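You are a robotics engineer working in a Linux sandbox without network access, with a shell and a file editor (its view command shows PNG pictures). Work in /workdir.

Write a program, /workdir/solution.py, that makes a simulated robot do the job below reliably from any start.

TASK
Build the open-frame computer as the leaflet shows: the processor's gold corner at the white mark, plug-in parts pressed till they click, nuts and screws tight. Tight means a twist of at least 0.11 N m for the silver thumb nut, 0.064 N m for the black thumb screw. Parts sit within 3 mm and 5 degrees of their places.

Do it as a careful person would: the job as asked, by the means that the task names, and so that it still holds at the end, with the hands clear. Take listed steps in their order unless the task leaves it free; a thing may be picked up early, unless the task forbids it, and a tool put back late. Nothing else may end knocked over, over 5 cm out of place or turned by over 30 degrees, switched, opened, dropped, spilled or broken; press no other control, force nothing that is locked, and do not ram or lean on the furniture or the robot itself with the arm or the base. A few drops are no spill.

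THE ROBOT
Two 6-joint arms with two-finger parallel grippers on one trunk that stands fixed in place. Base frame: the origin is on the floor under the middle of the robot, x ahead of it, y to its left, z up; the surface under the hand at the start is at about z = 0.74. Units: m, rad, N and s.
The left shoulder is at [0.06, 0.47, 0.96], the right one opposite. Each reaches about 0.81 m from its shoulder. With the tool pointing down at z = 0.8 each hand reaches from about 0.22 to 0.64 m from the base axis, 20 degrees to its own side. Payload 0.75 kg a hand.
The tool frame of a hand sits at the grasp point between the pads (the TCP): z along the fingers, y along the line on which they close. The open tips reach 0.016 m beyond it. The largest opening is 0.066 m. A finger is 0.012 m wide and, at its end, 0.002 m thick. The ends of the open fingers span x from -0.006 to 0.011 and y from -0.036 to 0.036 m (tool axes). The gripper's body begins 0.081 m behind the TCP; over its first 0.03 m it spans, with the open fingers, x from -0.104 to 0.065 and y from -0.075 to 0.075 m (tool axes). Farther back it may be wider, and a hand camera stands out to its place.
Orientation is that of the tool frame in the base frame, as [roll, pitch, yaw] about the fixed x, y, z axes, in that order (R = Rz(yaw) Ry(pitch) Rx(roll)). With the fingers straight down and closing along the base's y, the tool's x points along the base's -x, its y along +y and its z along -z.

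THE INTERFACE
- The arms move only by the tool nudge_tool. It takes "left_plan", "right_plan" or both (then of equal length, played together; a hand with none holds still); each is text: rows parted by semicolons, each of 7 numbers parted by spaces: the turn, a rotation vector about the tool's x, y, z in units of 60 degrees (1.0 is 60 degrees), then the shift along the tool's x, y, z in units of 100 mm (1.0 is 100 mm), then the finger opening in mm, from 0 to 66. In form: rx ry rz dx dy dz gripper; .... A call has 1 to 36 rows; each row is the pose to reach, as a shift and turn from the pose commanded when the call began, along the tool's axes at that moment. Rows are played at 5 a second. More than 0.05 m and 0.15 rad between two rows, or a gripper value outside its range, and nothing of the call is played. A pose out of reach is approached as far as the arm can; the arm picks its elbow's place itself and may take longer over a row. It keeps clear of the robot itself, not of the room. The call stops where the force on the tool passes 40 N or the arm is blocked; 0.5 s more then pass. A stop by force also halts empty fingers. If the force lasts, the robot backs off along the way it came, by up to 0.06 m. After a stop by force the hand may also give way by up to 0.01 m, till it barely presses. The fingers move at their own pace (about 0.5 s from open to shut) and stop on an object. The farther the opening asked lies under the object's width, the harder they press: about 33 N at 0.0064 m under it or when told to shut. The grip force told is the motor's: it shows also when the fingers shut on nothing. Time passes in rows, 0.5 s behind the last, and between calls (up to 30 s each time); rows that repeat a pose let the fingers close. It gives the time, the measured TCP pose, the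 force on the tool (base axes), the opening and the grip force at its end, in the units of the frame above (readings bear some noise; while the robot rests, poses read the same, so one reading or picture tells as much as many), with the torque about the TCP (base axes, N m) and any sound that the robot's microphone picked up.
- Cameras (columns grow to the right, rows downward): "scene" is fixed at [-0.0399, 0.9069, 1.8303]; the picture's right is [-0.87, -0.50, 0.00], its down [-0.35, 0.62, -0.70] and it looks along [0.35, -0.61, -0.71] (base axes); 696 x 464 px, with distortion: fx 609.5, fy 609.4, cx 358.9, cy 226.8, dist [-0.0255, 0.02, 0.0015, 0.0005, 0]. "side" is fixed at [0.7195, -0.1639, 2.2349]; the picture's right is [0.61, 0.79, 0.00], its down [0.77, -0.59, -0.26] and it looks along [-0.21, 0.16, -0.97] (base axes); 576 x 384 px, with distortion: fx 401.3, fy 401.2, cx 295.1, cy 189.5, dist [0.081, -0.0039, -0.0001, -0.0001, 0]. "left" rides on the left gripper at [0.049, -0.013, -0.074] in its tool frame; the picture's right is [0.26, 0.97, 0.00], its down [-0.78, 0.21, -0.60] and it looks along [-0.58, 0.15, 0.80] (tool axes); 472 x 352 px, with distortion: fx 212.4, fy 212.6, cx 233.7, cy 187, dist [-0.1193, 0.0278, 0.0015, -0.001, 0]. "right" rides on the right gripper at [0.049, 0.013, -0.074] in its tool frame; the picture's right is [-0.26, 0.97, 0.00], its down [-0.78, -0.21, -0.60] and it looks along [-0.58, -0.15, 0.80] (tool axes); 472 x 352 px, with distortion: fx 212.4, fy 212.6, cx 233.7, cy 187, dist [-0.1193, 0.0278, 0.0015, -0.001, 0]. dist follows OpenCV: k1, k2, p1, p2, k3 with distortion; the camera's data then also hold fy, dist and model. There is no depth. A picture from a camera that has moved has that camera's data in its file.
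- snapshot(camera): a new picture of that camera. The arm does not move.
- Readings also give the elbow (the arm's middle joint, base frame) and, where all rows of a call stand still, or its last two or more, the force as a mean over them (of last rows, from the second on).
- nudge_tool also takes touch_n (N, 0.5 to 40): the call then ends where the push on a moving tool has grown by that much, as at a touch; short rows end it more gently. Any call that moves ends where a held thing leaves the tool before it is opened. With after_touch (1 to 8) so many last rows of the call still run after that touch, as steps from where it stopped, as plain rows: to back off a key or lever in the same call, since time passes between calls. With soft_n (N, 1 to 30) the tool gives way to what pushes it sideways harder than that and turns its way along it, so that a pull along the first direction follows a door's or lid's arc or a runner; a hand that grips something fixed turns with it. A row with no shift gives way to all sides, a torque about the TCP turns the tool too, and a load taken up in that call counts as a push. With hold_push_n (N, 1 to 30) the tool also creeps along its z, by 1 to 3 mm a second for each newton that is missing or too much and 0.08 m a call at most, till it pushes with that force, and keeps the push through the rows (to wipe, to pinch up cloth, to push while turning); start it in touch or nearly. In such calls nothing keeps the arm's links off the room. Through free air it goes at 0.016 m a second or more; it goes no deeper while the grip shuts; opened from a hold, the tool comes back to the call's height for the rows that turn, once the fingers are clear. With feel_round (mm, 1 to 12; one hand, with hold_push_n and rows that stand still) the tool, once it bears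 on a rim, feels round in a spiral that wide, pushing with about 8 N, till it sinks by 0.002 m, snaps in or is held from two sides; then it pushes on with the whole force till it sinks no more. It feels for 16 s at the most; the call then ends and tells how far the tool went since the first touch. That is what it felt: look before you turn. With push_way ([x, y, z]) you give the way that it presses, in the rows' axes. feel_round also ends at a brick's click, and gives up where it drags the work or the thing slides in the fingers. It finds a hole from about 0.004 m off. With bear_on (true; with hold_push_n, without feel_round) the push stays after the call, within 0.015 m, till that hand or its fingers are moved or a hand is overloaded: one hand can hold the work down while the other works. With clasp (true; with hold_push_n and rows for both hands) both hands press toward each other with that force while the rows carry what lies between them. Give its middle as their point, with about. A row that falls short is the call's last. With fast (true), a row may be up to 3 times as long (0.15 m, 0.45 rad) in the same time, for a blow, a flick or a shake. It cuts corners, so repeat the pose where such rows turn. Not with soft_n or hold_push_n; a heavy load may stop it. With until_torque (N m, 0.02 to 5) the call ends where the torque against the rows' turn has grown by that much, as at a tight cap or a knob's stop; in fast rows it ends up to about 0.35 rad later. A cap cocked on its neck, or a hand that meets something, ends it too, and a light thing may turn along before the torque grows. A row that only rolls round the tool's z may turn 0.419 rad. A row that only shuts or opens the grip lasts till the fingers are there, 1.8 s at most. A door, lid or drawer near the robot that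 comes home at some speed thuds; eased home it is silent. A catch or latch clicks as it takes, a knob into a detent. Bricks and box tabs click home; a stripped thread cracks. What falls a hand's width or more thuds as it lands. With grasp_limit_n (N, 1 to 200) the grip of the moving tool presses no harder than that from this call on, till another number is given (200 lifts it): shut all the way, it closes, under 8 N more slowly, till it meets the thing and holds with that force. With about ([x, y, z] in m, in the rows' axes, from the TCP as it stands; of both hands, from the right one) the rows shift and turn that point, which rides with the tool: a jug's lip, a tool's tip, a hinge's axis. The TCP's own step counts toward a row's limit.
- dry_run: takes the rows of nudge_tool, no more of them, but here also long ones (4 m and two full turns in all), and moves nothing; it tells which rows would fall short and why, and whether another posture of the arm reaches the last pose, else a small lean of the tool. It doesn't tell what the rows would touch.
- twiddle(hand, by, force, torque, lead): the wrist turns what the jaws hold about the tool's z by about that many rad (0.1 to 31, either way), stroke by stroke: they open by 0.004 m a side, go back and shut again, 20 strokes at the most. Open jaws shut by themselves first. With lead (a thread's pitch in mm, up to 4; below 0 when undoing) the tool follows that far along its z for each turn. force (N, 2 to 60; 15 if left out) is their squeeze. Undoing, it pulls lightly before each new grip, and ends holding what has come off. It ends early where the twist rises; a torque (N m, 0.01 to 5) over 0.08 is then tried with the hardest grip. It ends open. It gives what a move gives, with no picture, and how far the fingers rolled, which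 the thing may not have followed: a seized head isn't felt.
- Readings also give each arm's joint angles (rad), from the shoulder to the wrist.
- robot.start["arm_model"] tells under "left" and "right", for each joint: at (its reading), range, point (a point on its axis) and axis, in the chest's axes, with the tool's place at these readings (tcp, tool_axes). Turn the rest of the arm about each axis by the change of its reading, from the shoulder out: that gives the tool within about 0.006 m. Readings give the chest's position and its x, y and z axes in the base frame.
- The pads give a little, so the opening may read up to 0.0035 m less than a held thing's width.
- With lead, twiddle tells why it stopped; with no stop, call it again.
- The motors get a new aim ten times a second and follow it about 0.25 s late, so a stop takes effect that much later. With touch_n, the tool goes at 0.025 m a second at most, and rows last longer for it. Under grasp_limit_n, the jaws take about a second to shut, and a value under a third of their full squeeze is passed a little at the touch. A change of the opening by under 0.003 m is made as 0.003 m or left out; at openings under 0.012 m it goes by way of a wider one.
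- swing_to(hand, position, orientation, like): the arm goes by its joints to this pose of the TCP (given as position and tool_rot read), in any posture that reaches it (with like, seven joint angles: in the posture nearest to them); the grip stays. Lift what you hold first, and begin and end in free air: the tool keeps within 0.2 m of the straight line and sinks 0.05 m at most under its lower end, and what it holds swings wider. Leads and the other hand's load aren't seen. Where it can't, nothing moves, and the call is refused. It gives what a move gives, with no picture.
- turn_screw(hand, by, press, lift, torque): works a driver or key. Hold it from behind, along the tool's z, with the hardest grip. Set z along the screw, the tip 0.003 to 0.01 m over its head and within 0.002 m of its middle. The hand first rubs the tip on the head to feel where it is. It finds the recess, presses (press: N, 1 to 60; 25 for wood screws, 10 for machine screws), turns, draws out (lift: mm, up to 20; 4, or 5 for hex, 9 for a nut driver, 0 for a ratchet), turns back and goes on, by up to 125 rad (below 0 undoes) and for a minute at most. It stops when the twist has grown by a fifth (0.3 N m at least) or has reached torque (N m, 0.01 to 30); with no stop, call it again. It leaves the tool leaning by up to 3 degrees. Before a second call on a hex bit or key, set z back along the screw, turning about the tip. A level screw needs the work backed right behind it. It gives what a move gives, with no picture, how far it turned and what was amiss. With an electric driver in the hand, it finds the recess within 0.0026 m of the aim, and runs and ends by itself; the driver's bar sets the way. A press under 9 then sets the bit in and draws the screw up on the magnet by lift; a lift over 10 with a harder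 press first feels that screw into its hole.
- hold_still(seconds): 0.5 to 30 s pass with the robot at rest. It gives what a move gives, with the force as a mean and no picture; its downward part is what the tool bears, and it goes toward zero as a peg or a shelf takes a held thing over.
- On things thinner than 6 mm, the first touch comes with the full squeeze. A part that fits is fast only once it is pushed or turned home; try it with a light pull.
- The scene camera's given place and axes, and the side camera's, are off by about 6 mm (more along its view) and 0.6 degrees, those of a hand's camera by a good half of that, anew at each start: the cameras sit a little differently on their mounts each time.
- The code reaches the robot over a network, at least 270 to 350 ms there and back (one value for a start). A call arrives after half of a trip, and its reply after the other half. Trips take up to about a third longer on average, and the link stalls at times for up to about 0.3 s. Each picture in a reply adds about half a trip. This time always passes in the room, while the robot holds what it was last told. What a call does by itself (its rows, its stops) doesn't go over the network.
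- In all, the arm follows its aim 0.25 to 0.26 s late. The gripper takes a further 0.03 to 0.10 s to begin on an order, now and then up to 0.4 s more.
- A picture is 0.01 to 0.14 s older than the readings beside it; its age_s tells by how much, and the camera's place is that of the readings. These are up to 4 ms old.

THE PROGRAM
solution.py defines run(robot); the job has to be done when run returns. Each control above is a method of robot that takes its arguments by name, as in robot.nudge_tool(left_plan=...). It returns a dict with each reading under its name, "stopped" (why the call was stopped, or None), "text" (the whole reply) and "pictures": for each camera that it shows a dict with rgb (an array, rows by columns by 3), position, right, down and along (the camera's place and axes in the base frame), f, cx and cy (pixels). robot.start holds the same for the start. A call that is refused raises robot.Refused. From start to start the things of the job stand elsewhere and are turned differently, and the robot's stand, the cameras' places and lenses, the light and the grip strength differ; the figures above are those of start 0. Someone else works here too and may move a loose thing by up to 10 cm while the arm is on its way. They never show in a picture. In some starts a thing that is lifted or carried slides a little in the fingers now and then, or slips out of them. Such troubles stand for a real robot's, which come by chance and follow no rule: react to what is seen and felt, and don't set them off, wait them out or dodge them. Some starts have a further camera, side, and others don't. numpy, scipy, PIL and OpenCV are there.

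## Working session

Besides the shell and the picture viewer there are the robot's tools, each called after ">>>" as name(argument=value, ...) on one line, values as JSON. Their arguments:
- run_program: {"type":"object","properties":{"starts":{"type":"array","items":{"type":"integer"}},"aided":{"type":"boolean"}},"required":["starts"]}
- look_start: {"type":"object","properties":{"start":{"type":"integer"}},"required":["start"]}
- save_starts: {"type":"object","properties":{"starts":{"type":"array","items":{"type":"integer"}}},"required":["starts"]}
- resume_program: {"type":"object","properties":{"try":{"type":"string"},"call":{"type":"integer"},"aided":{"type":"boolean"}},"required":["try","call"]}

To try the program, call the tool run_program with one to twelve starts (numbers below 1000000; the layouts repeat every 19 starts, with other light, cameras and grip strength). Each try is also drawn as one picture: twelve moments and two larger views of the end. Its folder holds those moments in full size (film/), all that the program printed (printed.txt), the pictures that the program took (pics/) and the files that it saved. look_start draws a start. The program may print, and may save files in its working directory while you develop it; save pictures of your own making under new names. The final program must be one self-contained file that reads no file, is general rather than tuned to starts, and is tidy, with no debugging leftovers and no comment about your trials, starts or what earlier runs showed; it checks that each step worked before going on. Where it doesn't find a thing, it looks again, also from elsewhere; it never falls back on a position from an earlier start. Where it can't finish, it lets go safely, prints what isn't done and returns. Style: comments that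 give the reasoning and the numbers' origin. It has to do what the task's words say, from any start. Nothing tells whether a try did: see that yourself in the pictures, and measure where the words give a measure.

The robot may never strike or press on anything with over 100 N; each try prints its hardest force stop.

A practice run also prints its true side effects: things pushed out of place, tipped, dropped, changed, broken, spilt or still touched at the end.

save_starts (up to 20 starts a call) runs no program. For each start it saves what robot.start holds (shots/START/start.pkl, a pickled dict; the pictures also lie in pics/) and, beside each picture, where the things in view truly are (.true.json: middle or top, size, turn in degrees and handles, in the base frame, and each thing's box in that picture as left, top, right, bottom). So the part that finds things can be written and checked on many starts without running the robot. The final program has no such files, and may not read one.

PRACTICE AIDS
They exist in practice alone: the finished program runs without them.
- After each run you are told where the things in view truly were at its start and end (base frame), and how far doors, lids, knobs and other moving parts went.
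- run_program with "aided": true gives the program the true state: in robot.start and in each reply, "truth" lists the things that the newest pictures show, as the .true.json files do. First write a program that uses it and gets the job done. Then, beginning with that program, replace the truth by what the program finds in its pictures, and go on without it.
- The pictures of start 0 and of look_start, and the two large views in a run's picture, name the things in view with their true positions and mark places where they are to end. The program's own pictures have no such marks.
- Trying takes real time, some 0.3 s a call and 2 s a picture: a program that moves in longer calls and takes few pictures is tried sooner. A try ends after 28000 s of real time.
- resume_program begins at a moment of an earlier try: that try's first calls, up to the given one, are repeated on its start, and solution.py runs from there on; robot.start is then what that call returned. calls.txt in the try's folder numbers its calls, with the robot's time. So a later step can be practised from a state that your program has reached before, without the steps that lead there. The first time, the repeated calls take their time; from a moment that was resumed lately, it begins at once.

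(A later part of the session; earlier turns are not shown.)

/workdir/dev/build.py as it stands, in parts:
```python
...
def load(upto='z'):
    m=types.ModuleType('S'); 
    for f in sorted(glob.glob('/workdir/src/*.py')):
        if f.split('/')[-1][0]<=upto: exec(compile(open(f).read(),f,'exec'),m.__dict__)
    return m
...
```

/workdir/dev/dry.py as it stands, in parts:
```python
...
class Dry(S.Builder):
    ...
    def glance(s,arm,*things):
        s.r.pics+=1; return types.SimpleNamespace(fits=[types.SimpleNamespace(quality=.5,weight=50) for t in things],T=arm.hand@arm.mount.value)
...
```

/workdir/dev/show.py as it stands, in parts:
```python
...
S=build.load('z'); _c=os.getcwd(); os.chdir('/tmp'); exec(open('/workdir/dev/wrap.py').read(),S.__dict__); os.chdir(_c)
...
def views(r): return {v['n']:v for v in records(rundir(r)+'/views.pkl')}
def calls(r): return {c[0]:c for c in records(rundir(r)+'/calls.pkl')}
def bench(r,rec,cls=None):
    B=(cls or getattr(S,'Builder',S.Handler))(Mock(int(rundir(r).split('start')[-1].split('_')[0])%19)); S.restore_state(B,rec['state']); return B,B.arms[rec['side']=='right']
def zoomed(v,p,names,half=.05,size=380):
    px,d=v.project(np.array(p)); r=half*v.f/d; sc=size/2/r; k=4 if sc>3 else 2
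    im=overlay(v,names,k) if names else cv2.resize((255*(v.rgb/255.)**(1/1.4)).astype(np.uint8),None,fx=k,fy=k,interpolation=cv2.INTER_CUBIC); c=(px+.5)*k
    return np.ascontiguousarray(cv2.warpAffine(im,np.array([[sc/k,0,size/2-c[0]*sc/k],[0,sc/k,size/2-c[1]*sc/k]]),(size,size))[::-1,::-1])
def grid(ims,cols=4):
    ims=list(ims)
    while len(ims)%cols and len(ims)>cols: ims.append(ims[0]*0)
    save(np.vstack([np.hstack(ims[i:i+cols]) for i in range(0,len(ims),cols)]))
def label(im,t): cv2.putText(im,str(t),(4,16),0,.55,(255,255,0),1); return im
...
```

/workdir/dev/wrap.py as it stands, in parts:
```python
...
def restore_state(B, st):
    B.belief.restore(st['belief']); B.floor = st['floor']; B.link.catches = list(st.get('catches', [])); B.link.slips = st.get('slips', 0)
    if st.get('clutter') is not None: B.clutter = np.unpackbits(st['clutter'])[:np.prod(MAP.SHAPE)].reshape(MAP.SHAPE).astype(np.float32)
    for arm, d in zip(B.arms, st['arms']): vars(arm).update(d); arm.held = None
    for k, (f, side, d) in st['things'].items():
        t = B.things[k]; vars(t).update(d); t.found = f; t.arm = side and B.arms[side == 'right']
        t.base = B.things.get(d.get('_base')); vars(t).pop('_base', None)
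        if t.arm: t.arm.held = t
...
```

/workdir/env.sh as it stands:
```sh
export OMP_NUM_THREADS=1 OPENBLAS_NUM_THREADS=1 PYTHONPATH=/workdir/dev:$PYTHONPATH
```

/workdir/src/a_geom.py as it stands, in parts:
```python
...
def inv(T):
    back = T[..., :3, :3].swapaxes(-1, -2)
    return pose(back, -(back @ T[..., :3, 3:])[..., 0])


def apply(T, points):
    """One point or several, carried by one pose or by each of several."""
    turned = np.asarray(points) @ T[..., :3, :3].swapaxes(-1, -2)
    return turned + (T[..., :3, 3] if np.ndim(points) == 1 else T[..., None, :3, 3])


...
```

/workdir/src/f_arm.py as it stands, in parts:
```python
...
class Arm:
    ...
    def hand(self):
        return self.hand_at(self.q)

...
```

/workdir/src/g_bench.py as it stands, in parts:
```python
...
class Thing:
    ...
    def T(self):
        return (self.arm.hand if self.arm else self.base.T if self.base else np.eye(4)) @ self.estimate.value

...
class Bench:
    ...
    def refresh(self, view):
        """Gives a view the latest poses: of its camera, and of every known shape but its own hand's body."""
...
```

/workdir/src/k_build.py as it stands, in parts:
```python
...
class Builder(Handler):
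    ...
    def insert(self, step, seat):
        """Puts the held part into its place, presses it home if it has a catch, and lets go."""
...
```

```bash
cd /workdir; f(){ awk '/STEP memory 1/,/END/' runs/023_start$1/log.txt | cut -c1-130 | grep -v "settle\|fits\|looked \|refit\|seek\|holder\| press \|confirm\|shut\|lifted\| over \|MARK" | cut -d' ' -f1,3- ; }; f 117 | head -70; echo; f 120 | sed -n '/STEP memory 2/,$p' | head -45
```

```text
24 STEP memory 1
24 LEG memory 1 left 0.503 True [-0.123 -0.011 -0.992] [-0.13 0.001 -0.991] [0.356 0.129 0.759] [0 0.001 1] True
33 LEG memory 1 left 0.296 True [-0.113 -0.013 -0.993] [-0.295 0.048 -0.954] [0.357 0.128 0.76] [0.001 0.002 1] True
42 hover [-0.9 -0.9 18.9] [-0.617 0.032 -0.009] [2.1 -2.5 -3.2] 6
43 down [0.4 -2.2 8] [-0.418 -0.504 -0.07] [-4.7 2.8 2] 6
44 ring [0.1 -0.4 6.3] [-0.193 -0.387 -0.198] [1.2 -0.1 -1.5] 6
45 ring [0 -0.2 5.9] [-0.425 -0.404 -0.283] [-4.5 6.4 -2.2] 6
46 ring [-0 -0.2 5.8] [-0.434 -0.288 -0.287] [0.6 -0.4 2.1] 6
47 ring [-0.2 0 5.5] [-0.214 -0.044 -0.206] [1.5 -0.6 0.8] 6
49 seen [0.5 -0.2 6.8] [-0.4 -1.1 -0.1] [1.5 -0.6 0.8] 6
55 hover [-0.4 -0.9 20.1] [-0.341 -0.582 -0.276] [3.3 -3.3 -2.7] 6
56 down [0.5 -2 9.7] [-0.378 -0.432 -0.229] [-4.2 2.8 2.6] 6
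57 ring [0.1 0.7 8.5] [-0.198 -0.372 -0.065] [1.6 -1.3 -2.4] 6
58 ring [-1.3 3.1 7.7] [0.185 0.048 -0.006] [-3.1 3.8 -0.7] 6
59 ring [-1.2 1.5 6.8] [0.292 0.231 -0.033] [-3.8 4.9 1] 6
60 ring [0.5 0.5 5.7] [0.202 -0.063 -0.007] [1.4 -0.4 0.5] 6
62 seen [-0.2 0.4 6.2] [0.042 0.287 -0.191] [1.4 -0.4 0.5] 6
63 slid [0.1 0.4 6] [-0.084 -0.245 -0.257] [-4 5.5 7] 6
67 pressed [-0.2 0 4.9] [-0.189 -0.075 0.1] [4.7 -5.3 -0.8] 6
68 looked. [-0.2 -0.1 4.9] [-0.239 -0.074 0.079] [4.7 -5.3 -0.8] 6
68    truth memory module 193 [0.36 0.13 0.783] -90 2 [0.764 0.803]
68    truth memory module 193 [0.362 0.282 0.765] -90 0 [0.746 0.785]
69 probe y- [-0.2 0.1 5] [-0.629 -0.336 -0.197] [3.2 -6.3 -2] 6
70 probe y+ [-0.3 -0 4.8] [0.398 0.14 0.102] [-2.7 3.6 1.9] 6
71 probe mid [-0.2 0 4.9] [-0.147 -0.247 -0.03] [1.6 -1.9 -2] 6
75 pressed [-0.1 0 4.6] [-0.313 -0.259 -0.003] [-3.1 1.8 -3.5] 6
76 probe x+ [-0.3 -0 4.6] [-0.061 0.101 -0.285] [-4.5 1.8 -2.5] 6
77 probe x- [-0.2 0.2 4.6] [-0.548 -0.681 0.113] [1.9 -1.4 -4.3] 6
78 probe mid [-0.2 0.1 4.6] [-0.079 -0.133 -0.148] [0.5 -1 0.1] 6
82 pressed [-0.4 -0 4.2] [-0.074 -0.014 0.078] [4.7 -5.2 -1.4] 6
83 probe yaw+ [-0.3 0 4.3] [-0.1 -0.3 2.1] [1.5 -1.8 -0.1] 6.2
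84 probe yaw- [-0.2 -0.2 4.1] [-0.1 0.1 -2.3] [-3.9 2 -2.2] 6.2
85 probe mid [-0.1 -0 4.1] [-0.071 -0.079 0.103] [0.5 -1.6 -0.3] 6
89 pressed [-0 -0 3.7] [-0.237 -0.15 0.074] [3.5 -5.2 -1.7] 6
90    truth memory module 243 [0.36 0.13 0.783] -90 2 [0.763 0.803]
90    truth memory module 243 [0.362 0.282 0.765] -90 0 [0.746 0.785]
92 home? [-0.3 -0.2 4.8] [-0.116 -0.412 0.161] [3.5 -5.2 -1.7] 6
95 hover [0.8 -0.5 17.6] [-0.567 -0.212 -0.057] [2.9 -3.1 -3.2] 6
96 down [0.4 -2.5 10] [-0.458 -0.389 -0.023] [-5 3.8 3.3] 6
97 ring [0.4 2.3 9.4] [0.043 -0.079 0.032] [0.8 0.2 0.4] 6
98 ring [-1.7 3.3 7.2] [0.562 0.24 0.14] [-3.6 4.1 -0.1] 6
99 ring [-0.2 0.7 6.3] [0.229 0.047 -0.097] [-2.4 3.8 0] 6
100 ring [0.7 -0.3 5.3] [0.184 -0.07 -0.085] [-3.3 2.8 0.3] 6
102 seen [0.7 0 5.6] [-0.037 0.222 -0.203] [-3.3 2.8 0.3] 6
103 slid [1.1 -0 5.3] [-0.226 -0.196 -0.151] [-3.1 4.9 6.9] 6
107 pressed [0.7 -0.2 4.4] [-0.488 -0.329 0.015] [4.9 -4.2 -1.5] 6
108 looked. [0.8 -0.3 4.4] [-0.57 -0.311 -0.004] [4.9 -4.2 -1.5] 6
108    truth memory module 287 [0.36 0.13 0.784] -90 2 [0.764 0.803]
108    truth memory module 287 [0.362 0.282 0.765] -90 0 [0.746 0.785]
109 probe y- [0.7 -0.1 4.6] [-0.79 -0.502 -0.193] [-2.7 2 -4.8] 6
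110 probe y+ [0.7 -0.2 4.4] [0.341 0.103 0.143] [2.5 -0.7 1.4] 6
111 probe mid [0.8 -0.2 4.5] [-0.263 -0.29 -0.036] [-2.1 2.5 -4.4] 6
115 pressed [0.9 -0.2 4.1] [-0.545 -0.251 0.063] [1.2 -1.3 -2.7] 6
116 probe x+ [0.7 -0.2 4] [-0.181 0.117 -0.291] [-3.6 1.6 -1.3] 6
117 probe x- [1.1 -0.1 4.3] [-0.835 -0.675 0.244] [1.9 -1.6 -6.3] 6
118 probe mid [1.1 0.1 4.5] [-0.018 -0.157 -0.062] [4.2 -5.5 -1.7] 6
122 pressed [1.1 -0.1 3.9] [-0.28 -0.289 0.158] [5.4 -5.5 -3.3] 6
123 probe yaw+ [1.1 0.1 4] [-0 -0.2 2.1] [1.6 -1.2 -0.9] 6.2
124 probe yaw- [1.1 -0.1 4] [-0.1 -0.1 -2.2] [0.6 -1.2 -1.3] 6.2
125 probe mid [1.1 0.2 4.1] [-0.246 -0.17 0.115] [-2.7 2.2 -4.2] 6
130 pressed [0.9 -0.3 3.1] [-0.471 -0.068 0.32] [2.1 -1.1 -4.5] 6
131    truth memory module 340 [0.36 0.13 0.783] -90 2 [0.763 0.804]
131    truth memory module 340 [0.362 0.282 0.765] -90 0 [0.746 0.785]
133 home? [0.4 -0.4 4.3] [-0.481 -0.745 0.306] [2.1 -1.1 -4.5] 6
134 TROUBLE memory 1 the memory does not go in
138 swing 0.53@-2 0.53@-2 0.53@-2 0.52@-3 0.49@-6 0.50@-5
140 LEG memory 1 left 0.241 True [-0.148 0.052 -0.988] [-0.194 0.049 -0.98] [0.359 0.128 0.76] [0.002 0.002 1] True
150 hover [0.2 0.3 15.6] [0.146 -0.077 0.337] [3.4 -3.2 -2.7] 6
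151 down [0.7 -0.6 5.4] [-0.202 -0.011 -0.087] [-2.9 3.1 2.5] 6
151 FAILED memory 1 ^^^^^^^^^^^^^^^^^^^^^^^^^^^^^^^^^^^^^^^^^^^^^^^^^^^^^^^^^^^

107 STEP memory 2
107 LEG memory 2 left 0.935 True [-0.004 -0.007 -1] [0.002 0.001 -1] [0.367 0.102 0.759] [0.002 0.001 1] True
117 LEG memory 2 left 0.358 True [0.005 -0.014 -1] [0.197 -0.002 -0.98] [0.367 0.104 0.76] [-0.002 -0.001 1] True
126 hover [0.5 0.2 16.2] [0.051 -0.065 0.22] [4.2 -3.8 -2.3] 5.9
127 down [-0.8 -1.5 5.8] [-0.099 0.017 0.107] [-2.5 2.7 5.4] 5.9
128 ring [-0.7 -1.4 5] [0.015 0.013 0.106] [0 -0.3 3.2] 5.9
129 ring [-0.7 -1.4 4.8] [-0.217 -0.163 0.011] [-1.7 0.5 4.2] 5.9
130 ring [-0.7 -1.3 4.6] [-0.212 -0.042 0.237] [-3.5 2 1.3] 5.9
131 ring [-0.7 -1 4.4] [-0.326 -0.065 -0.098] [3.6 -6 6] 5.9
133 seen [-0.8 -0.8 5.1] [-0.197 0.405 0.351] [3.6 -6 6] 5.9
134 slid [-0.5 -1 4.5] [0.128 0.12 0.296] [-2.9 3.3 9.3] 5.9
138 pressed [-0.7 -1.3 3.3] [-0.09 0.286 0.362] [3.7 -1.8 2.5] 5.9
139 looked. [-0.8 -1.2 3.4] [0.036 0.452 0.403] [3.7 -1.8 2.5] 5.9
139    truth memory module 360 [0.36 0.08 0.78] -90 1 [0.76 0.801]
139    truth memory module 360 [0.36 0.106 0.783] 90 1 [0.763 0.803]
140 probe y- [-0.7 -1 3.4] [-0.666 -0.132 0.055] [-3.7 1.2 -1.7] 5.9
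141 probe y+ [-0.5 -1.4 3.4] [0.417 0.267 0.228] [-7.1 8.9 5.3] 5.9
142 probe mid [-0.5 -1.2 3.3] [-0.269 0.034 0.152] [-2.9 4.1 -0.3] 5.9
146 pressed [-0.4 -1.1 2.7] [-0.092 0.213 0.429] [5 -5.6 2.8] 5.9
147 probe x+ [-0.4 -1.2 2.8] [-0.145 0.305 0.082] [-0.6 -1.9 3.5] 5.9
148 probe x- [-0.4 -0.9 2.7] [-0.507 -0.247 0.294] [2.2 -1.5 4] 5.9
149 probe mid [-0.3 -1.1 2.6] [0.01 0.037 0.379] [-2.7 3.4 3.4] 5.9
153 pressed [-0.2 -1.2 2.2] [-0.153 0.21 0.552] [2.5 -2.6 4.3] 5.9
154 probe yaw+ [-0 -1.3 2.1] [-0.1 -0.3 2.2] [-0.2 1.8 1] 5.9
155 probe yaw- [-0 -1.1 2] [-0.4 0.1 -2] [-1 0.2 0.7] 6.3
156 probe mid [0.1 -1.3 2] [-0.173 0.001 0.172] [-2 1.2 1] 5.9
160 pressed [0.2 -1.3 1.6] [-0.517 -0.154 0.48] [-0.5 -0.9 0] 5.9
161    truth memory module 410 [0.36 0.08 0.78] -90 1 [0.76 0.801]
161    truth memory module 410 [0.36 0.106 0.783] 90 2 [0.763 0.803]
163 home? [-0.7 -0.9 4.6] [-0.321 0.036 0.462] [-0.5 -0.9 0] 5.9
168 hover [-1.5 -0.4 18.8] [0.118 -0.169 -0.329] [-0.9 0.6 -3.2] 5.9
169 down [-1.2 -1.7 6.7] [-0.133 0.083 -0.332] [2.2 -3.2 2.1] 5.9
170 ring [-1.1 -1.7 6.6] [-0.308 -0.076 -0.145] [-2.7 1.4 1.8] 5.9
171 ring [-1.1 -1.7 6.4] [-0.417 0.022 -0.373] [0.4 -0.7 0.6] 5.9
172 ring [-1.1 -1.4 6.6] [-0.53 0.021 -0.369] [0 -1.9 0.7] 5.9
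173 ring [-1.3 -0.8 6.4] [-0.184 0.177 -0.499] [-3.8 0.3 0.1] 5.9
175 seen [-0.8 -0.3 6.9] [0.277 -0.196 -0.506] [-3.8 0.3 0.1] 5.9
180 hover [0.4 0.7 19.2] [0.343 -0.048 -0.117] [2.8 -1.9 -3] 5.9
181 down [-1.4 -0.8 7.4] [-0.193 -0.013 -0.09] [1.8 -3.1 2.8] 5.9
182 ring [-1.1 -0.7 6.9] [-0.018 0.146 -0.218] [0.9 -1.8 -0.7] 5.9
183 ring [-1.2 -0.7 6.8] [-0.018 0.152 -0.102] [0 -1.9 1.6] 5.9
184 ring [-1.1 -0.5 6.6] [-0.19 0.031 -0.202] [-1.3 -1.2 -0.2] 5.9
185 ring [-1.2 -0.6 6.5] [-0.017 0.147 -0.158] [-0.1 -0.4 1.9] 5.9
187 seen [-0.7 -0.2 6.5] [0.5 -1.2 -0] [-0.1 -0.4 1.9] 5.9
188 slid [-1 -0.3 6.3] [-0.248 -0.277 -0.191] [-5.4 5.7 5.2] 5.9
```

```bash
cd /workdir; . ./env.sh; cat > dev/mem.py <<'EOF'
import sys,re,glob,pickle,numpy as np
def records(f):
    with open(f,'rb') as h:
        while True:
            try: yield pickle.load(h)
            except EOFError: return
for d in sorted(sum((glob.glob(f'/workdir/runs/{p}*') for p in sys.argv[1:]),[])):
    try: C=list(records(d+'/calls.pkl')); L=open(d+'/log.txt').read().split('\n')
    except Exception: continue
    step=None; out=[]
    for i,l in enumerate(L):
        w=l.split()
        if len(w)>3 and w[2]=='STEP': step=' '.join(w[3:])
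        if len(w)>3 and w[2]=='slid' and step and step.startswith('memory'):
            n=int(w[0]); T=None
            for c in C:
                if c[0]<=n and c[3].get('truth'):
                    ms=[t for t in c[3]['truth'] if t['name']=='memory module' and .7805<t['centre'][2]<.79]
                    if ms and c[0]>=n-4: T=ms[-1]
            clicked=False; k=0
            for m in L[i+1:]:
                if 'snap' in m: clicked=True; break
                if ' press ' in m: k+=1
                if any(x in m for x in (' hover ',' let go','TROUBLE','STEP')): break
            out.append(f"{step[-1]}:{'OK' if clicked else 'no'}{k} "+(f"y{T['yaw']:.0f} t{T['tilt']} z{T['centre'][2]*1e3-779:.0f}" if T else '?'))
    if out: print(d.split('/')[-1],'L%d'%(int(d.split('start')[1])%19),' | '.join(out))
EOF
python3 dev/mem.py 019 020 022 023
```

```text
022_start103 L8 1:no5 y-89 t1 z6 | 1:OK1 y-90 t2 z5 | 2:OK2 y-90 t1 z6
022_start111 L16 1:no5 y-90 t4 z6 | 2:no5 y-90 t1 z5 | 2:no4 y-90 t1 z5
022_start97 L2 1:OK1 y90 t2 z5 | 2:no5 y-90 t2 z5 | 2:no4 y-90 t2 z5
023_start114 L0 1:OK2 y90 t2 z5 | 2:no9 y90 t2 z5 | 2:OK2 y89 t2 z5
023_start115 L1 1:OK2 y90 t1 z6 | 2:no13 y90 t1 z6 | 2:no13 y90 t1 z5
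023_start116 L2 1:no12 y90 t1 z5 | 1:OK8 y90 t0 z5 | 2:no12 y-89 t2 z5 | 2:OK2 y-90 t2 z6
023_start117 L3 1:no12 y-90 t2 z5 | 1:no13 y-90 t3 z5 | 2:no11 y-90 t2 z5 | 2:no11 y-90 t2 z5 | 2:no12 y-90 t2 z5
023_start118 L4 1:no11 y90 t1 z5 | 1:OK2 y90 t2 z5 | 2:no13 y90 t3 z5 | 2:no6 y90 t3 z5
023_start119 L5 1:no8 y90 t2 z5 | 1:no12 y89 t2 z5 | 1:no13 y90 t2 z5 | 2:no14 y90 t3 z5 | 2:no13 y90 t2 z6
023_start120 L6 1:no14 y-90 t3 z5 | 1:OK2 y-90 t2 z6 | 2:no12 y90 t1 z5 | 2:no12 y90 t3 z6
023_start121 L7 1:OK2 y-90 t3 z5 | 2:OK2 y-90 t1 z5
023_start122 L8 1:no10 y91 t4 z5 | 1:no12 ? | 2:OK1 y-90 t4 z5
023_start123 L9 1:no12 y-90 t2 z6 | 1:no15 y-91 t2 z6 | 2:OK2 y-90 t3 z6
023_start124 L10 1:OK2 y90 t2 z6 | 2:OK11 y-90 t2 z6
```

```bash
cd /workdir; . ./env.sh; cat > /tmp/v6.py <<'EOF'
import sys; sys.path.insert(0,'/workdir/dev')
from show import *
ims=[]
for r,n,slot in (('23_117',68,0),('23_117',91,0),('23_117',92,0),('23_120',139,1),('23_120',162,1),('23_120',163,1)):
    V=views(r); n=min(V,key=lambda k:abs(k-n))
    B,arm=bench(r,V[n]); B.link.robot.snapshot=lambda camera:{'pictures':{camera:V[n]['pic']}}
    v=B.refresh(B.glance(arm)); F=B.things['frame'].T
    ims.append(label(zoomed(v,S.apply(F,np.array([5,92.2+26*slot,30])*1e-3),[],.08,510),f'{r} {n} {arm.side}'))
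grid(ims,3)
EOF
cd dev; python3 /tmp/v6.py
```

```text
(no output)
```

View /tmp/a.png

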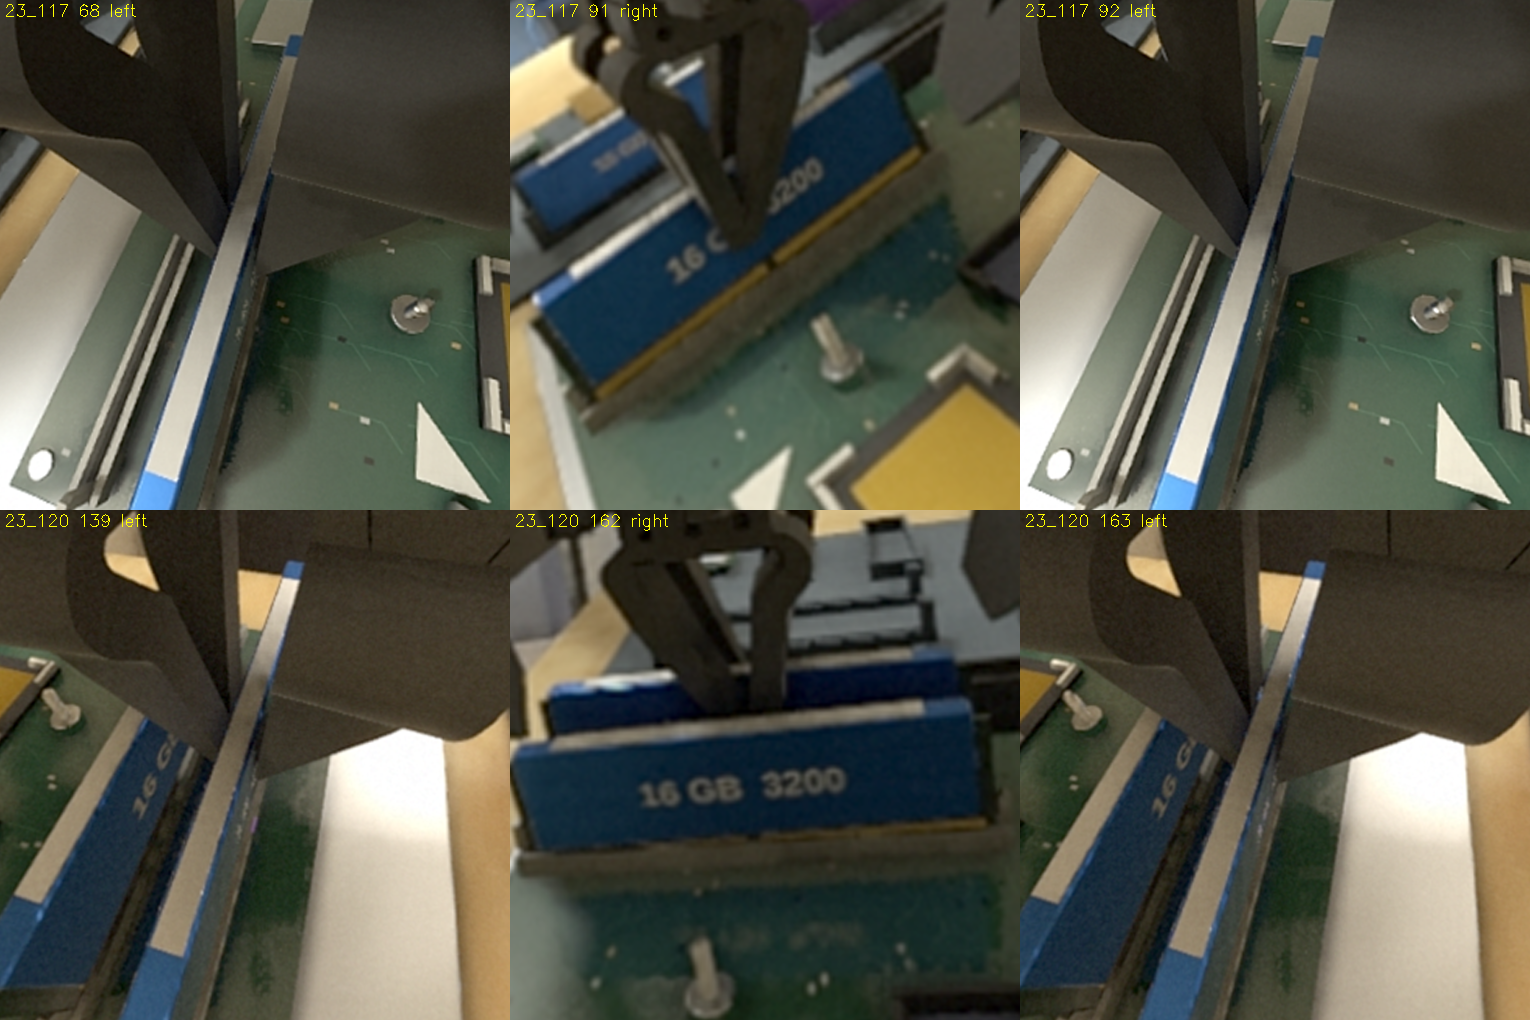

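```bash
cd /workdir; . ./env.sh; cat > /tmp/v7.py <<'EOF'
import sys; sys.path.insert(0,'/workdir/dev')
from show import *
cands=[]
for r in ('23_121','23_124','23_122','23_113','23_123'):
    V=views(r)
    B,arm=bench(r,V[max(V)])
    for n in sorted(V):
        S.restore_state(B,V[n]['state']); arm=B.arms[V[n]['side']=='right']
        if not B.things['frame'].found or B.things['memory 1'].base: continue
        F=B.things['frame'].T; cam=arm.hand@arm.mount.value
        p=S.apply(F,np.array([5,92.2,25])*1e-3); l=S.apply(S.inv(cam),p)
        if l[2]>0 and abs(l[0]/l[2])<.8 and -.75<l[1]/l[2]<-.05 and not (arm.held and arm.held.kind=='memory'): cands.append((l[2],r,n))
cands.sort(); print(cands[:12]); ims=[]; seen=set()
for d,r,n in cands:
    if (r,n//6) in seen: continue
    seen.add((r,n//6)); V=views(r)
    B,arm=bench(r,V[n]); B.link.robot.snapshot=lambda camera:{'pictures':{camera:V[n]['pic']}}
    v=B.refresh(B.glance(arm)); F=B.things['frame'].T
    ims.append(label(zoomed(v,S.apply(F,np.array([5,100,25])*1e-3),[],.08,510),f'{r} {n} {arm.side}'))
    if len(ims)==6: break
grid(ims,3)
EOF
cd dev; python3 /tmp/v7.py
```

```text
[(np.float64(0.103257409647242), '23_123', 220), (np.float64(0.10936866356400116), '23_123', 218), (np.float64(0.12715834827782113), '23_123', 216), (np.float64(0.1325013728602496), '23_113', 85), (np.float64(0.1325127941935712), '23_113', 97), (np.float64(0.1325202597914733), '23_113', 94), (np.float64(0.13252830491675122), '23_113', 102), (np.float64(0.13370797214705615), '23_113', 79), (np.float64(0.13881387299504083), '23_121', 59), (np.float64(0.14524015612275593), '23_123', 185), (np.float64(0.14668469155653452), '23_123', 214), (np.float64(0.1522771345777283), '23_122', 280)]
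```

View /tmp/a.png

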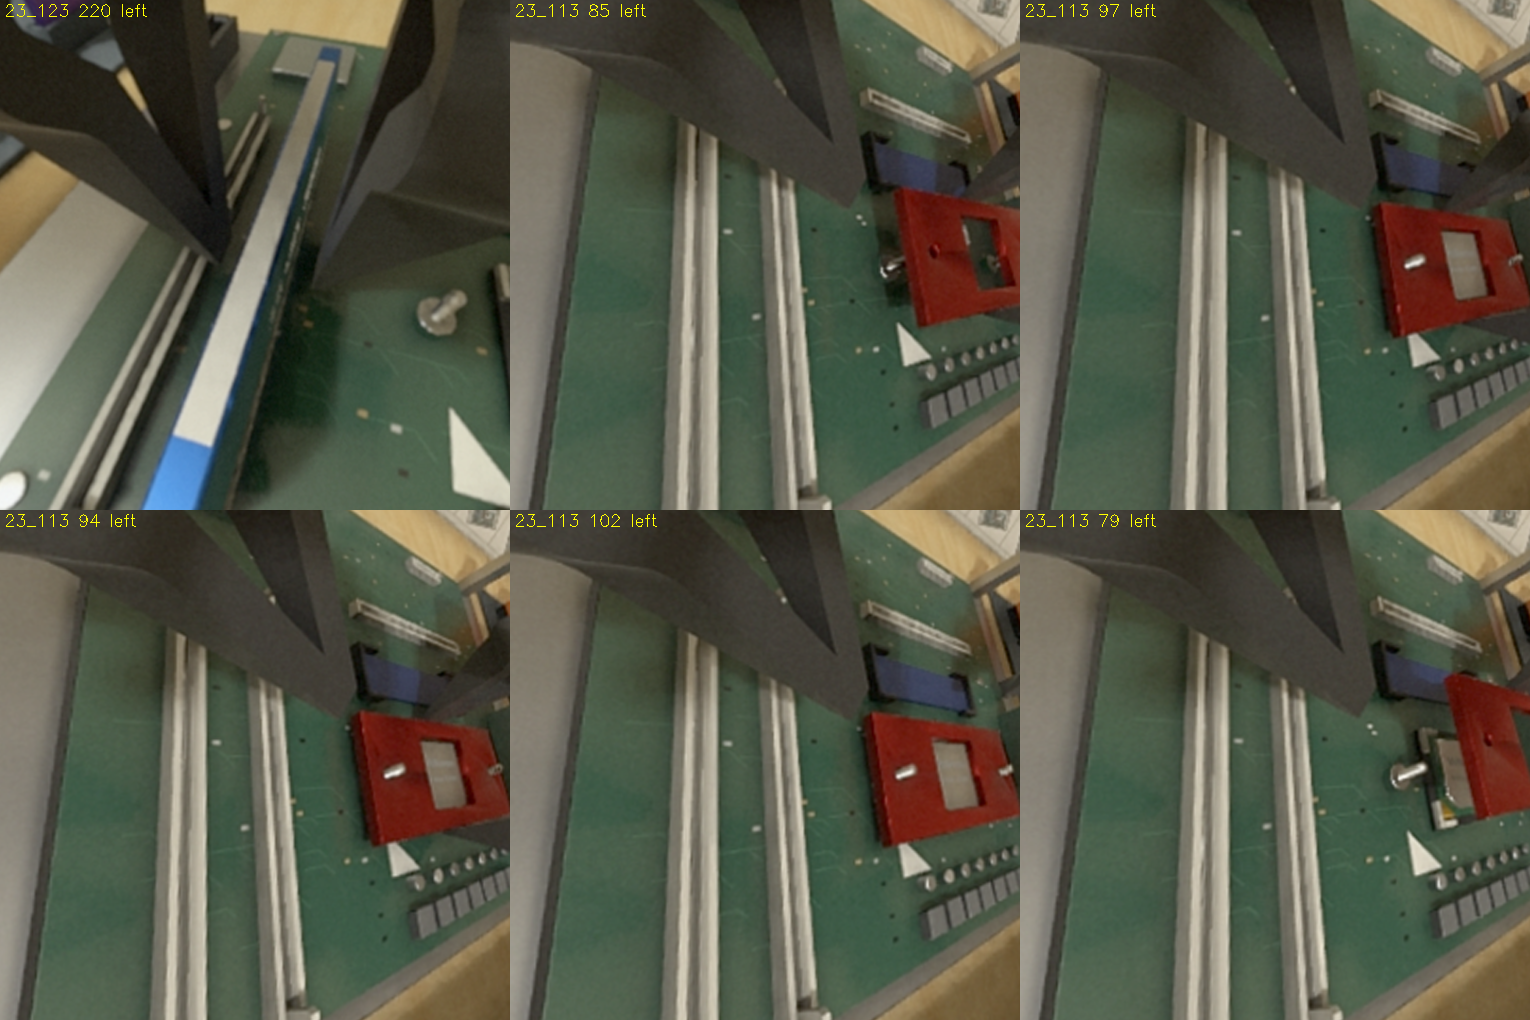

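```bash
cd /workdir; . ./env.sh; cat > /tmp/m2.py <<'EOF'
import sys,re,glob,pickle,numpy as np
from scipy.spatial.transform import Rotation as Ro
def records(f):
    with open(f,'rb') as h:
        while True:
            try: yield pickle.load(h)
            except EOFError: return
np.set_printoptions(suppress=True,linewidth=170,precision=1)
for s,st in (('114','memory 2'),('116','memory 1'),('116','memory 2'),('118','memory 1'),('120','memory 1'),('124','memory 2')):
    d=f'/workdir/runs/023_start{s}'; C={c[0]:c for c in records(d+'/calls.pkl')}; L=open(d+'/log.txt').read().split('\n'); on=False; print('==',s,st); ref=None; last=None
    for i,l in enumerate(L):
        w=l.split()
        if len(w)>3 and w[2]=='STEP': on=' '.join(w[3:])==st
        if on and len(w)>3 and (w[2] in('slid','down') or (w[2]=='press' and (w[3]=='9.5' or 'snap' in L[i-1])) or 'probe x' in l or 'probe y' in l and 'yaw' not in l):
            r=C[int(w[0])][3]; R=Ro.from_euler('xyz',r['left_tool_rot']); p=np.array(r['left_position'])+R.apply([0,0,.034])
            if ref is None: ref=(p,R)
            print(w[0],(w[2]+' '+(w[3] if w[2] in('press','probe') else '')).ljust(10),(p-ref[0])*1e3,np.degrees((R*ref[1].inv()).as_rotvec()),np.array(r['left_contact_force']),np.round(np.array(r['left_wrist_torque'])*10,1),'SNAP' if 'snap' in L[i-1] else '')
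EOF
python3 /tmp/m2.py | cut -c1-120
```

```text
== 114 memory 2
82 down       [0. 0. 0.] [0. 0. 0.] [-1.  -0.2  6.9] [0.7 1.2 0.8] 
89 slid       [ 0.6  0.1 -2.4] [-0.5 -0.3 -0.4] [-4.8  4.9 12.9] [0.6 0.2 0.9] 
91 press 9.5  [ 0.6  0.  -2.9] [-0.2 -0.3 -0.4] [-1.2  1.7 20.8] [3.  0.9 1.6] 
94 probe y-   [ 0.7  0.5 -2.4] [-0.9 -0.3 -0.5] [-2.2  1.1  3.1] [-1.1 -1.5 -0.3] 
95 probe y+   [ 0.6 -0.  -2.7] [ 0.2  0.  -0.3] [-3.5  2.3  6.6] [ 2.5 -1.7  1.3] 
98 press 9.5  [ 0.6  0.2 -3.1] [-0.5 -0.4 -0.4] [-4.1  4.4 19.2] [ 0.1 -2.9  1.6] 
100 probe x+   [ 0.6  0.4 -3.1] [-0.4  0.1 -0.5] [-5.   3.2  4.4] [-0.3 -1.8  1.5] 
101 probe x-   [ 0.7  0.4 -2.9] [-0.9 -0.6 -0.2] [ 6.1 -5.8  2.7] [ 0.6  2.8 -0.4] 
104 press 9.5  [ 0.9  0.2 -3.9] [-0.3 -0.2 -0.4] [-0.7 -2.1 20.8] [ 3.2 -0.7  1.6] 
110 press 9.5  [ 0.9  0.1 -4.3] [-0.6 -0.4 -0.3] [-0.7  0.2 18. ] [ 0.5 -2.2  1.3] 
123 down       [0.8 0.4 0. ] [-1.   0.3 -0.4] [-2.   2.9  2. ] [-1.6  0.8  0.1] 
130 slid       [ 0.8  1.4 -3.5] [-0.7  0.7 -0.5] [-4.8  7.1  5.6] [-0.7 -1.7  0.8] 
132 press 9.5  [ 1.2  1.4 -4.7] [-0.7  0.7 -0.5] [ 0.2 -1.4 14.2] [ 0.7 -0.8  0.7] 
133 press 13   [ 1.2  2.1 -8.2] [-0.6  0.9 -0.2] [ 4.9 -7.5 14. ] [0.7 1.2 2.2] SNAP
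== 116 memory 1
54 down       [0. 0. 0.] [0. 0. 0.] [ 0.9 -2.4  4.2] [0.4 0.1 0.2] 
61 slid       [-0.2  0.2 -1.4] [ 0.5  0.5 -0. ] [-1.3  0.8  9.4] [2.  1.3 0.7] 
63 press 9.5  [ 0.   0.7 -2.6] [0.7 0.6 0.1] [-3.1  2.5 15.2] [-1.5 -1.   0.5] 
67 probe y-   [-0.4  0.6 -3.3] [-0.1  0.5 -0.1] [-0.3  0.4 -1.3] [-3.2  0.2 -1.6] 
68 probe y+   [-0.6  0.3 -3.3] [1.1 1.1 0.1] [-0.1 -0.6  3.1] [ 1.9  3.6 -0.5] 
71 press 9.5  [-0.   0.4 -3.3] [ 0.3  0.6 -0. ] [-1.2  0.  17.5] [-0.1 -0.6  1. ] 
74 probe x+   [-0.4  0.1 -3.6] [ 0.6  1.1 -0.1] [-7.1  7.7  1.4] [-2.2 -2.   0.1] 
75 probe x-   [-0.4  0.7 -3.8] [0.  0.3 0.1] [-1.6  4.3 -2.8] [-3.8 -3.3 -0.8] 
78 press 9.5  [-0.2  0.6 -3.8] [0.4 0.6 0.1] [-2.1  2.3 17.1] [-0.6 -0.9  0.4] 
85 press 9.5  [ 0.2  0.7 -4.2] [0.5 0.6 0.1] [-0.4 -1.4 15.3] [-1.1 -1.6  0.5] 
97 down       [-0.6 -0.1 -0.5] [0.9 2.3 0. ] [ 2.1 -3.6  4. ] [0.8 2.2 0.6] 
104 slid       [-1.2  1.  -2.9] [ 0.9  3.2 -0. ] [-1.1  0.6  6. ] [0.1 1.5 1.4] 
106 press 9.5  [-1.3  1.7 -4. ] [ 0.8  3.2 -0. ] [ 3.9 -6.3 14.2] [ 0.8 -0.9  0.1] 
110 probe y-   [-1.3  1.2 -4.6] [1.  3.4 0. ] [-1.   1.1  2.7] [ 2.2  0.8 -0.2] 
111 probe y+   [-1.5  1.6 -4.8] [ 0.   3.  -0.2] [ 1.7 -4.3 -2.8] [-1.5 -2.1  1.1] 
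114 press 9.5  [-1.1  1.5 -4.6] [ 0.5  3.2 -0.1] [ 1.3 -1.7 15.5] [ 1.4 -0.1  0.4] 
117 probe x+   [-1.4  0.9 -5.2] [ 1.3  3.7 -0.1] [-5.3  7.6  0.8] [-0.1 -3.   1.2] 
118 probe x-   [-1.3  1.2 -5.3] [ 0.8  3.2 -0. ] [ 3.2 -1.6  0.1] [ 0.9  1.5 -1. ] 
121 press 9.5  [-0.9  1.2 -6. ] [ 0.6  3.2 -0.1] [-0.1  1.1 14.3] [-0.8  1.  -0.4] 
122 press 13   [-0.9  1.5 -8.5] [ 0.6  3.1 -0.1] [ 5.4 -7.6 16.6] [-0.4  0.9  0.1] SNAP
== 116 memory 2
147 down       [0. 0. 0.] [0. 0. 0.] [-2.2  1.5  1.3] [-0.9  0.2  0.7] 
154 slid       [ 3.5 -0.2 -0. ] [-0.4 -1.4 -0.4] [-3.5  4.6  4.8] [-0.6 -1.3  0.1] 
156 press 9.5  [ 3.8  0.2 -0.6] [-0.4 -1.4 -0.1] [ 3.5 -5.8 15.2] [0.  2.6 1.5] 
160 probe y-   [ 3.4  0.2 -1.2] [-1.  -1.8 -0.3] [ 2.2 -4.9 -2. ] [-1.1 -1.9  0.6] 
161 probe y+   [ 3.2 -0.  -1.1] [ 0.3 -1.2 -0.2] [-1.6  2.4  3.2] [1.4 3.2 1.2] 
164 press 9.5  [ 3.6  0.1 -1.3] [-0.5 -1.6 -0.3] [-2.2  3.2 15.6] [-0.6 -3.2  0.7] 
167 probe x+   [ 3.1 -0.  -1.6] [-0.2 -1.1 -0.3] [-7.6  8.  -0.6] [-1.7 -3.   1.2] 
168 probe x-   [ 3.5  0.4 -1.6] [-0.9 -2.  -0.2] [ 1.2 -1.4 -2.8] [-1.9 -4.8 -0.1] 
171 press 9.5  [ 3.5  0.3 -1.6] [-0.5 -1.4 -0.1] [ 1.2 -1.2 17.3] [1.1 1.3 1.8] 
178 press 9.5  [ 3.7  0.2 -2. ] [-0.5 -1.5 -0.2] [ 2.4 -4.  18.4] [2.  2.1 1.5] 
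190 down       [ 3.4 -0.4  2.8] [-0.1 -2.  -0.8] [-2.6  3.8  1.1] [-1.6 -2.9 -1.3] 
196 slid       [ 2.3  1.  -1. ] [-0.2 -0.  -0.3] [-2.   2.2  4.8] [ 0.7  2.5 -0.4] 
198 press 9.5  [ 2.3  0.9 -2.2] [-0.3 -0.1 -0.3] [ 2.3 -1.6 13. ] [-0.3  1.4 -0.3] 
199 press 13   [ 2.2  1.6 -5.4] [-0.2  0.2 -0.1] [-1.8  2.6 14.5] [-2.8  0.1  0.9] SNAP
== 118 memory 1
45 down       [0. 0. 0.] [0. 0. 0.] [-0.4  0.   4.3] [-1.1 -1.  -1.4] 
50 slid       [ 0.5 -0.1 -1.3] [ 0.  -0.1  0.1] [-1.7  1.3 12.4] [ 2.1  2.  -1.1] 
52 press 9.5  [ 0.4  0.  -1.3] [ 0.  -0.1  0.1] [-3.7  4.1 18.3] [-1.5 -2.  -0.5] 
56 probe y-   [ 0.1 -0.1 -1.7] [-0.6 -0.2 -0.2] [ 1.2 -4.7  1.7] [-0.4 -1.1 -0.8] 
57 probe y+   [-0.  -0.3 -1.7] [0.5 0.4 0.3] [-3.8  5.4  4.8] [-0.1  0.8 -0.2] 
60 press 9.5  [ 0.5 -0.1 -1.8] [-0.2 -0.1  0.1] [-3.5  3.6 17.3] [-1.5 -2.3 -1. ] 
63 probe x+   [ 0.1  0.4 -2.8] [-0.   0.4  0. ] [-4.9  3.3  1.9] [-0.8 -2.8  0.7] 
64 probe x-   [ 0.3  0.8 -2.9] [-0.6 -0.4  0.5] [-1.8  2.7 -1.8] [-3.7 -3.  -0.4] 
67 press 9.5  [ 0.4  0.2 -3.2] [-0.2 -0.   0.3] [-0.3 -1.2 18.6] [0.9 1.4 0.3] 
74 press 9.5  [ 0.7  0.7 -4. ] [-0.1  0.1  0.5] [ 1.  -1.3 20.2] [1.4 1.2 0.8] 
85 down       [ 0.3 -0.  -0.2] [-0.2  1.1  0.3] [ 3.1 -4.5  3. ] [0.6 1.1 0.6] 
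92 slid       [-0.6  1.  -2.6] [-0.   2.4  0.3] [-4.9  5.   5.2] [-0.9 -1.2  0.5] 
94 press 9.5  [-0.5  1.3 -3.9] [0.1 2.4 0.3] [ 2.6 -3.8 13.3] [1.  1.4 0.6] 
95 press 13   [-0.4  1.6 -7.8] [0.1 2.4 0.4] [ 6.5 -9.  13.1] [ 0.   1.5 -0.1] SNAP
== 120 memory 1
56 down       [0. 0. 0.] [0. 0. 0.] [-1.6  1.6  2.2] [-0.6 -2.1 -0.4] 
61 slid       [-0.6  2.5 -4.6] [0.9 1.  0.2] [ 5.  -6.3  5. ] [ 1.4  3.8 -0.4] 
63 press 9.5  [-0.4  2.6 -4.6] [0.6 0.9 0.1] [-2.   3.4 13.8] [-1.3 -2.6 -0.2] 
67 probe y-   [-0.2  1.6 -4.7] [1.3 1.2 0.5] [ 1.1 -0.7  1.6] [ 1.   0.8 -1.3] 
68 probe y+   [-1.5  4.3 -4.2] [1.  0.9 0.3] [-0.9  0.7 -0.3] [0.5 0.4 0.2] 
71 press 9.5  [ 0.1  2.  -5.8] [0.7 0.8 0.4] [ 1.1  1.2 13.6] [-2.   1.9 -1.3] 
75 probe x+   [-0.5  1.  -6.4] [1.3 1.2 0.4] [-8.  10.1 -1. ] [-0.7 -2.8 -0.3] 
76 probe x-   [-0.1  1.3 -6.6] [0.7 0.5 0.5] [ 2.9  0.1 -1.5] [ 0.4  2.1 -0.3] 
79 press 9.5  [ 0.   1.3 -6.7] [0.6 0.8 0.5] [ 3.8 -4.6 14.5] [-0.1  2.7  1. ] 
86 press 9.5  [-0.2  1.3 -7. ] [0.6 0.8 0.4] [ 2.7 -2.5 15.5] [-0.7  2.3 -0.5] 
96 down       [-0.9  0.2 -1.2] [0.9 0.9 0.4] [ 1.7 -2.  -0.4] [-1.3 -2.8  0.1] 
100 slid       [-0.8  0.6 -5.7] [0.4 1.4 0.1] [-4.2  4.9  3.7] [-0.4 -1.4  0.2] 
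102 press 9.5  [-0.9  0.5 -7.7] [0.2 1.2 0.4] [ 3.2 -3.2 13.8] [0.7 0.  0.5] 
103 press 13   [ -0.9   0.8 -10.6] [0.1 1.2 0.4] [ 3.6 -3.4 15.3] [ 0.1  1.5 -0.2] SNAP
== 124 memory 2
130 down       [0. 0. 0.] [0. 0. 0.] [-1.   0.5  2.2] [-0.4 -1.1  0.3] 
134 slid       [-0.2  0.3 -4.5] [0.1 0.6 0. ] [0.  0.4 4.8] [2.3 2.  0.1] 
136 press 9.5  [-0.1 -0.3 -6.9] [-0.   0.5  0.2] [ 2.7 -2.8 15.5] [ 0.7  3.5 -1.1] 
140 probe y-   [-0.1 -0.6 -7. ] [0.6 0.8 0.1] [-8.3 10.7  2.7] [ 0.4 -2.5  0. ] 
141 probe y+   [ 0.2 -0.1 -7. ] [-0.5  0.3  0. ] [ 3.3 -4.4  0.6] [-0.7  2.   0.6] 
144 press 9.5  [ 0.2 -0.3 -7.3] [-0.1  0.7  0.1] [ 1.  -0.5 18.9] [ 2.2  4.1 -1. ] 
147 probe x+   [-0.1 -1.  -8. ] [ 0.5  1.2 -0.2] [-2.6  1.4  5.8] [2.8 2.7 0.9] 
148 probe x-   [ 0.1 -0.9 -8. ] [-0.   0.3  0.5] [ 4.4 -3.3  2.9] [1.9 1.7 0.4] 
151 press 9.5  [ 0.3 -0.9 -8.3] [-0.2  0.6  0.1] [ 1.8 -1.6 17.4] [ 1.5  3.6 -1.1] 
158 press 9.5  [ 0.3 -0.6 -9. ] [-0.1  0.5  0.1] [-0.9  1.5 14.3] [-0.8  1.6  0.9] 
159 press 13   [  0.5  -0.7 -12.7] [-0.2  0.4  0.1] [ 3.3 -4.9 16.6] [1.3 1.1 0.9] SNAP
```

```bash
cd /workdir; f(){ awk '/STEP processor/,/TOOK processor/' runs/023_start$1/log.txt | cut -c1-140 | grep -v "fits\|looked \|refit\|holder\| press \|confirm\| over \|MARK\|ring\|hover\|seen\|down\|home\|slid" | cut -d' ' -f1,3- ; }; f 121 | head -40; f 122 | grep -v "settle\|seek" | head -50; f 123 | grep -v "settle\|seek" | head -24;  f 124 | grep "lid\|shut\|lifted"; f 113 | grep "lid\|shut\|lifted"
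```

```text
28 STEP processor
30 gold [0.847 0.242 0.253 0.255]
30 LEG processor left 2.33 True [-0.142 0.006 -0.99] [-0.13 0.002 -0.991] [0.353 -0.01 0.761] [0 0.002 1] True
34 settle [0.8 -2.5 0.6] [-0.623 -0.187 -0.028]
35 settle [1.4 -0.7 1] [-0.016 -0.245 -0.201]
37 settle [-0.268 0.175 -0.133] [-0.059 -0.211 -0.244]
38 lid? 32.7 [274.5 371.9 758.3]
41 shut 33 34.2
43 lifted 33 [-1.1 -0.3 -0.5 0.7 -0.8 -0.4]
50 settle [3.3 3.7 -5.3] [0.553 0.108 0.681]
52 settle [0.6 1.2 -0.8] [0.529 0.108 0.162]
54 settle [0.5 -3.3 2.2] [-0.406 -0.437 -0.011]
55 settle [0 -3.4 5.2] [-0.468 -0.384 -0.067]
55 TROUBLE processor something is in the way of the hand
59 swing 0.76@0 0.76@0 0.74@1 0.76@0 0.74@1 0.74@2
61 LEG processor left 2.43 True [-0.147 0.043 -0.988] [-0.131 0.028 -0.991] [0.352 -0.01 0.761] [0.001 0.001 1] True
68 settle [2.1 0.8 0.7] [0.565 0.237 0.24]
70 settle [-1.8 -0.9 -1.1] [0.116 -0.347 -0.241]
72 settle [-1.8 -2.2 3.3] [-0.106 -0.318 -0.361]
73 settle [-1.6 -2.4 3.3] [-0.231 -0.15 -0.349]
76 settle [0.4 -1.7 3.7] [-0.721 -0.627 -0.277]
77 settle [-1.6 -0.2 1.7] [0.039 0.199 -0.193]
78 settle [-0.472 -0.488 0.032] [-0.013 0.021 -0.073]
91 let go [-0.367 0.179 -0.851] [0.4 -1.3 0.1]
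91    truth processor 229 [0.355 -0.012 0.763] -90 0 [0.761 0.766]
91    truth processor 229 [0.355 -0.012 0.763] -90 0 [0.761 0.766]
94 gold [1.5 0.2 0.2 0.2]
95 TOOK processor 141 real 470
26 STEP processor
28 gold [1.2 0.3 0.2 0.3]
28 LEG processor left 2.16 True [-0.011 -0.244 -0.97] [0.002 -0.258 -0.966] [0.351 -0.013 0.761] [0.001 0.001 1] True
36 lid? 32.7 [290.5 373.7 759.2]
39 shut 32.7 34.2
41 lifted 32.7 [-1.1 -0.1 -0.1 -0.1 0.8 0.3]
43   * nudge_tool stopped in row 4 (left hand): the held thing left the tool; the commanded pose is now the measured one stopped in row 
43 TROUBLE processor stopped in row 4 (left hand): the held thing left the tool; the commanded pose is now the measured one
49 again 0.05/-0.44
55 gold [0.151 0.208 0.241 0.111]
57 gold [0.754 0.438 0.369 0.322]
59 gold [1.1 0.7 0.5 0.5]
59 LEG processor left 1.85 True [-0.176 -0.37 -0.912] [0.003 -0.258 -0.966] [0.35 -0.013 0.761] [0.001 0.001 1] True
67 lid? 22.1 [299.7 371.7 763.3]
71 lid? 22.1 [299.4 370.8 762.1]
75 lid? 22.1 [299.5 370.4 761.2]
79 lid? 22.1 [298.3 369.6 759.8]
83 lid? 22.3 [298 370.7 758.2]
87 shut 23.1 34.2
87 TROUBLE processor the fingers do not hold the part
95 again 0.31/0.94
103 gold [0.419 0.31 0.27 0.216]
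105 gold [1.9 0.7 0.6 0.4]
105 LEG processor left 2.29 True [-0.153 0.003 -0.988] [-0.13 -0 -0.992] [0.35 -0.013 0.761] [0.001 0.001 1] True
112   * nudge_tool stopped in row 2 (left hand): the held thing left the tool; the commanded pose is now the measured one stopped in row
112 TROUBLE processor stopped in row 2 (left hand): the held thing left the tool; the commanded pose is now the measured one
120 again 0.63/2.08
122 gold [0.883 0.283 0.259 0.377]
122 LEG processor left 3.22 True [-0.026 0.146 -0.989] [-0 0.131 -0.991] [0.35 -0.013 0.761] [0.001 0.001 1] True
130 lid? 32.7 [289.5 371 759]
133 shut 32.9 34.2
135 lifted 32.9 [-1.2 -0.1 0.1 -0.3 -0.4 0]
153 TROUBLE processor a straight move is out of reach
164 again 0.78/2.01 0.78/2.06 0.77/2.04
166 gold [1.7 0.2 0.3 0.2]
168 gold [1.6 0.2 0.3 0.2]
169 TOOK processor 281 real 618
24 STEP processor
26 gold [1.2 0.2 0.2 0.2]
26 LEG processor left 2.11 True [-0.011 -0.249 -0.968] [0.002 -0.258 -0.966] [0.355 -0.01 0.762] [0.001 0.001 1] True
33   * nudge_tool stopped in row 4 (left hand): the held thing left the tool; the commanded pose is now the measured one stopped in row 
33 TROUBLE processor stopped in row 4 (left hand): the held thing left the tool; the commanded pose is now the measured one
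41 again 0.47/1.18
43 gold [0.121 0.159 0.189 0.2]
45 gold [1.7 0.3 0.4 0.4]
45 LEG processor left 2.35 True [-0.13 0.01 -0.991] [-0.13 0 -0.992] [0.355 -0.01 0.762] [0.001 0.001 1] True
52 lid? 32.8 [287 387.9 757.9]
55 shut 32.8 34.2
57 lifted 32.8 [1.5 0.1 -0.8 0 -0.3 0.1]
79 let go [-0.5 2.6 1.7] [0.274 0.438 0.304]
79    truth processor 193 [0.355 -0.012 0.763] -90 0 [0.761 0.766]
79    truth processor 193 [0.355 -0.012 0.763] -90 0 [0.761 0.766]
82 gold [1.6 0.2 0.3 0.2]
83 TOOK processor 127 real 401
36 lid? 32.7 [295.2 379.8 757.9]
39 shut 32.7 34.2
41 lifted 32.7 [1.3 -0.1 -1.1 0.3 1.3 0.3]
33 lid? 32.6 [249.4 426 757.8]
36 shut 32.6 34.2
38 lifted 32.6 [-1.4 0.1 -0.6 0.2 -1.4 0.1]
```

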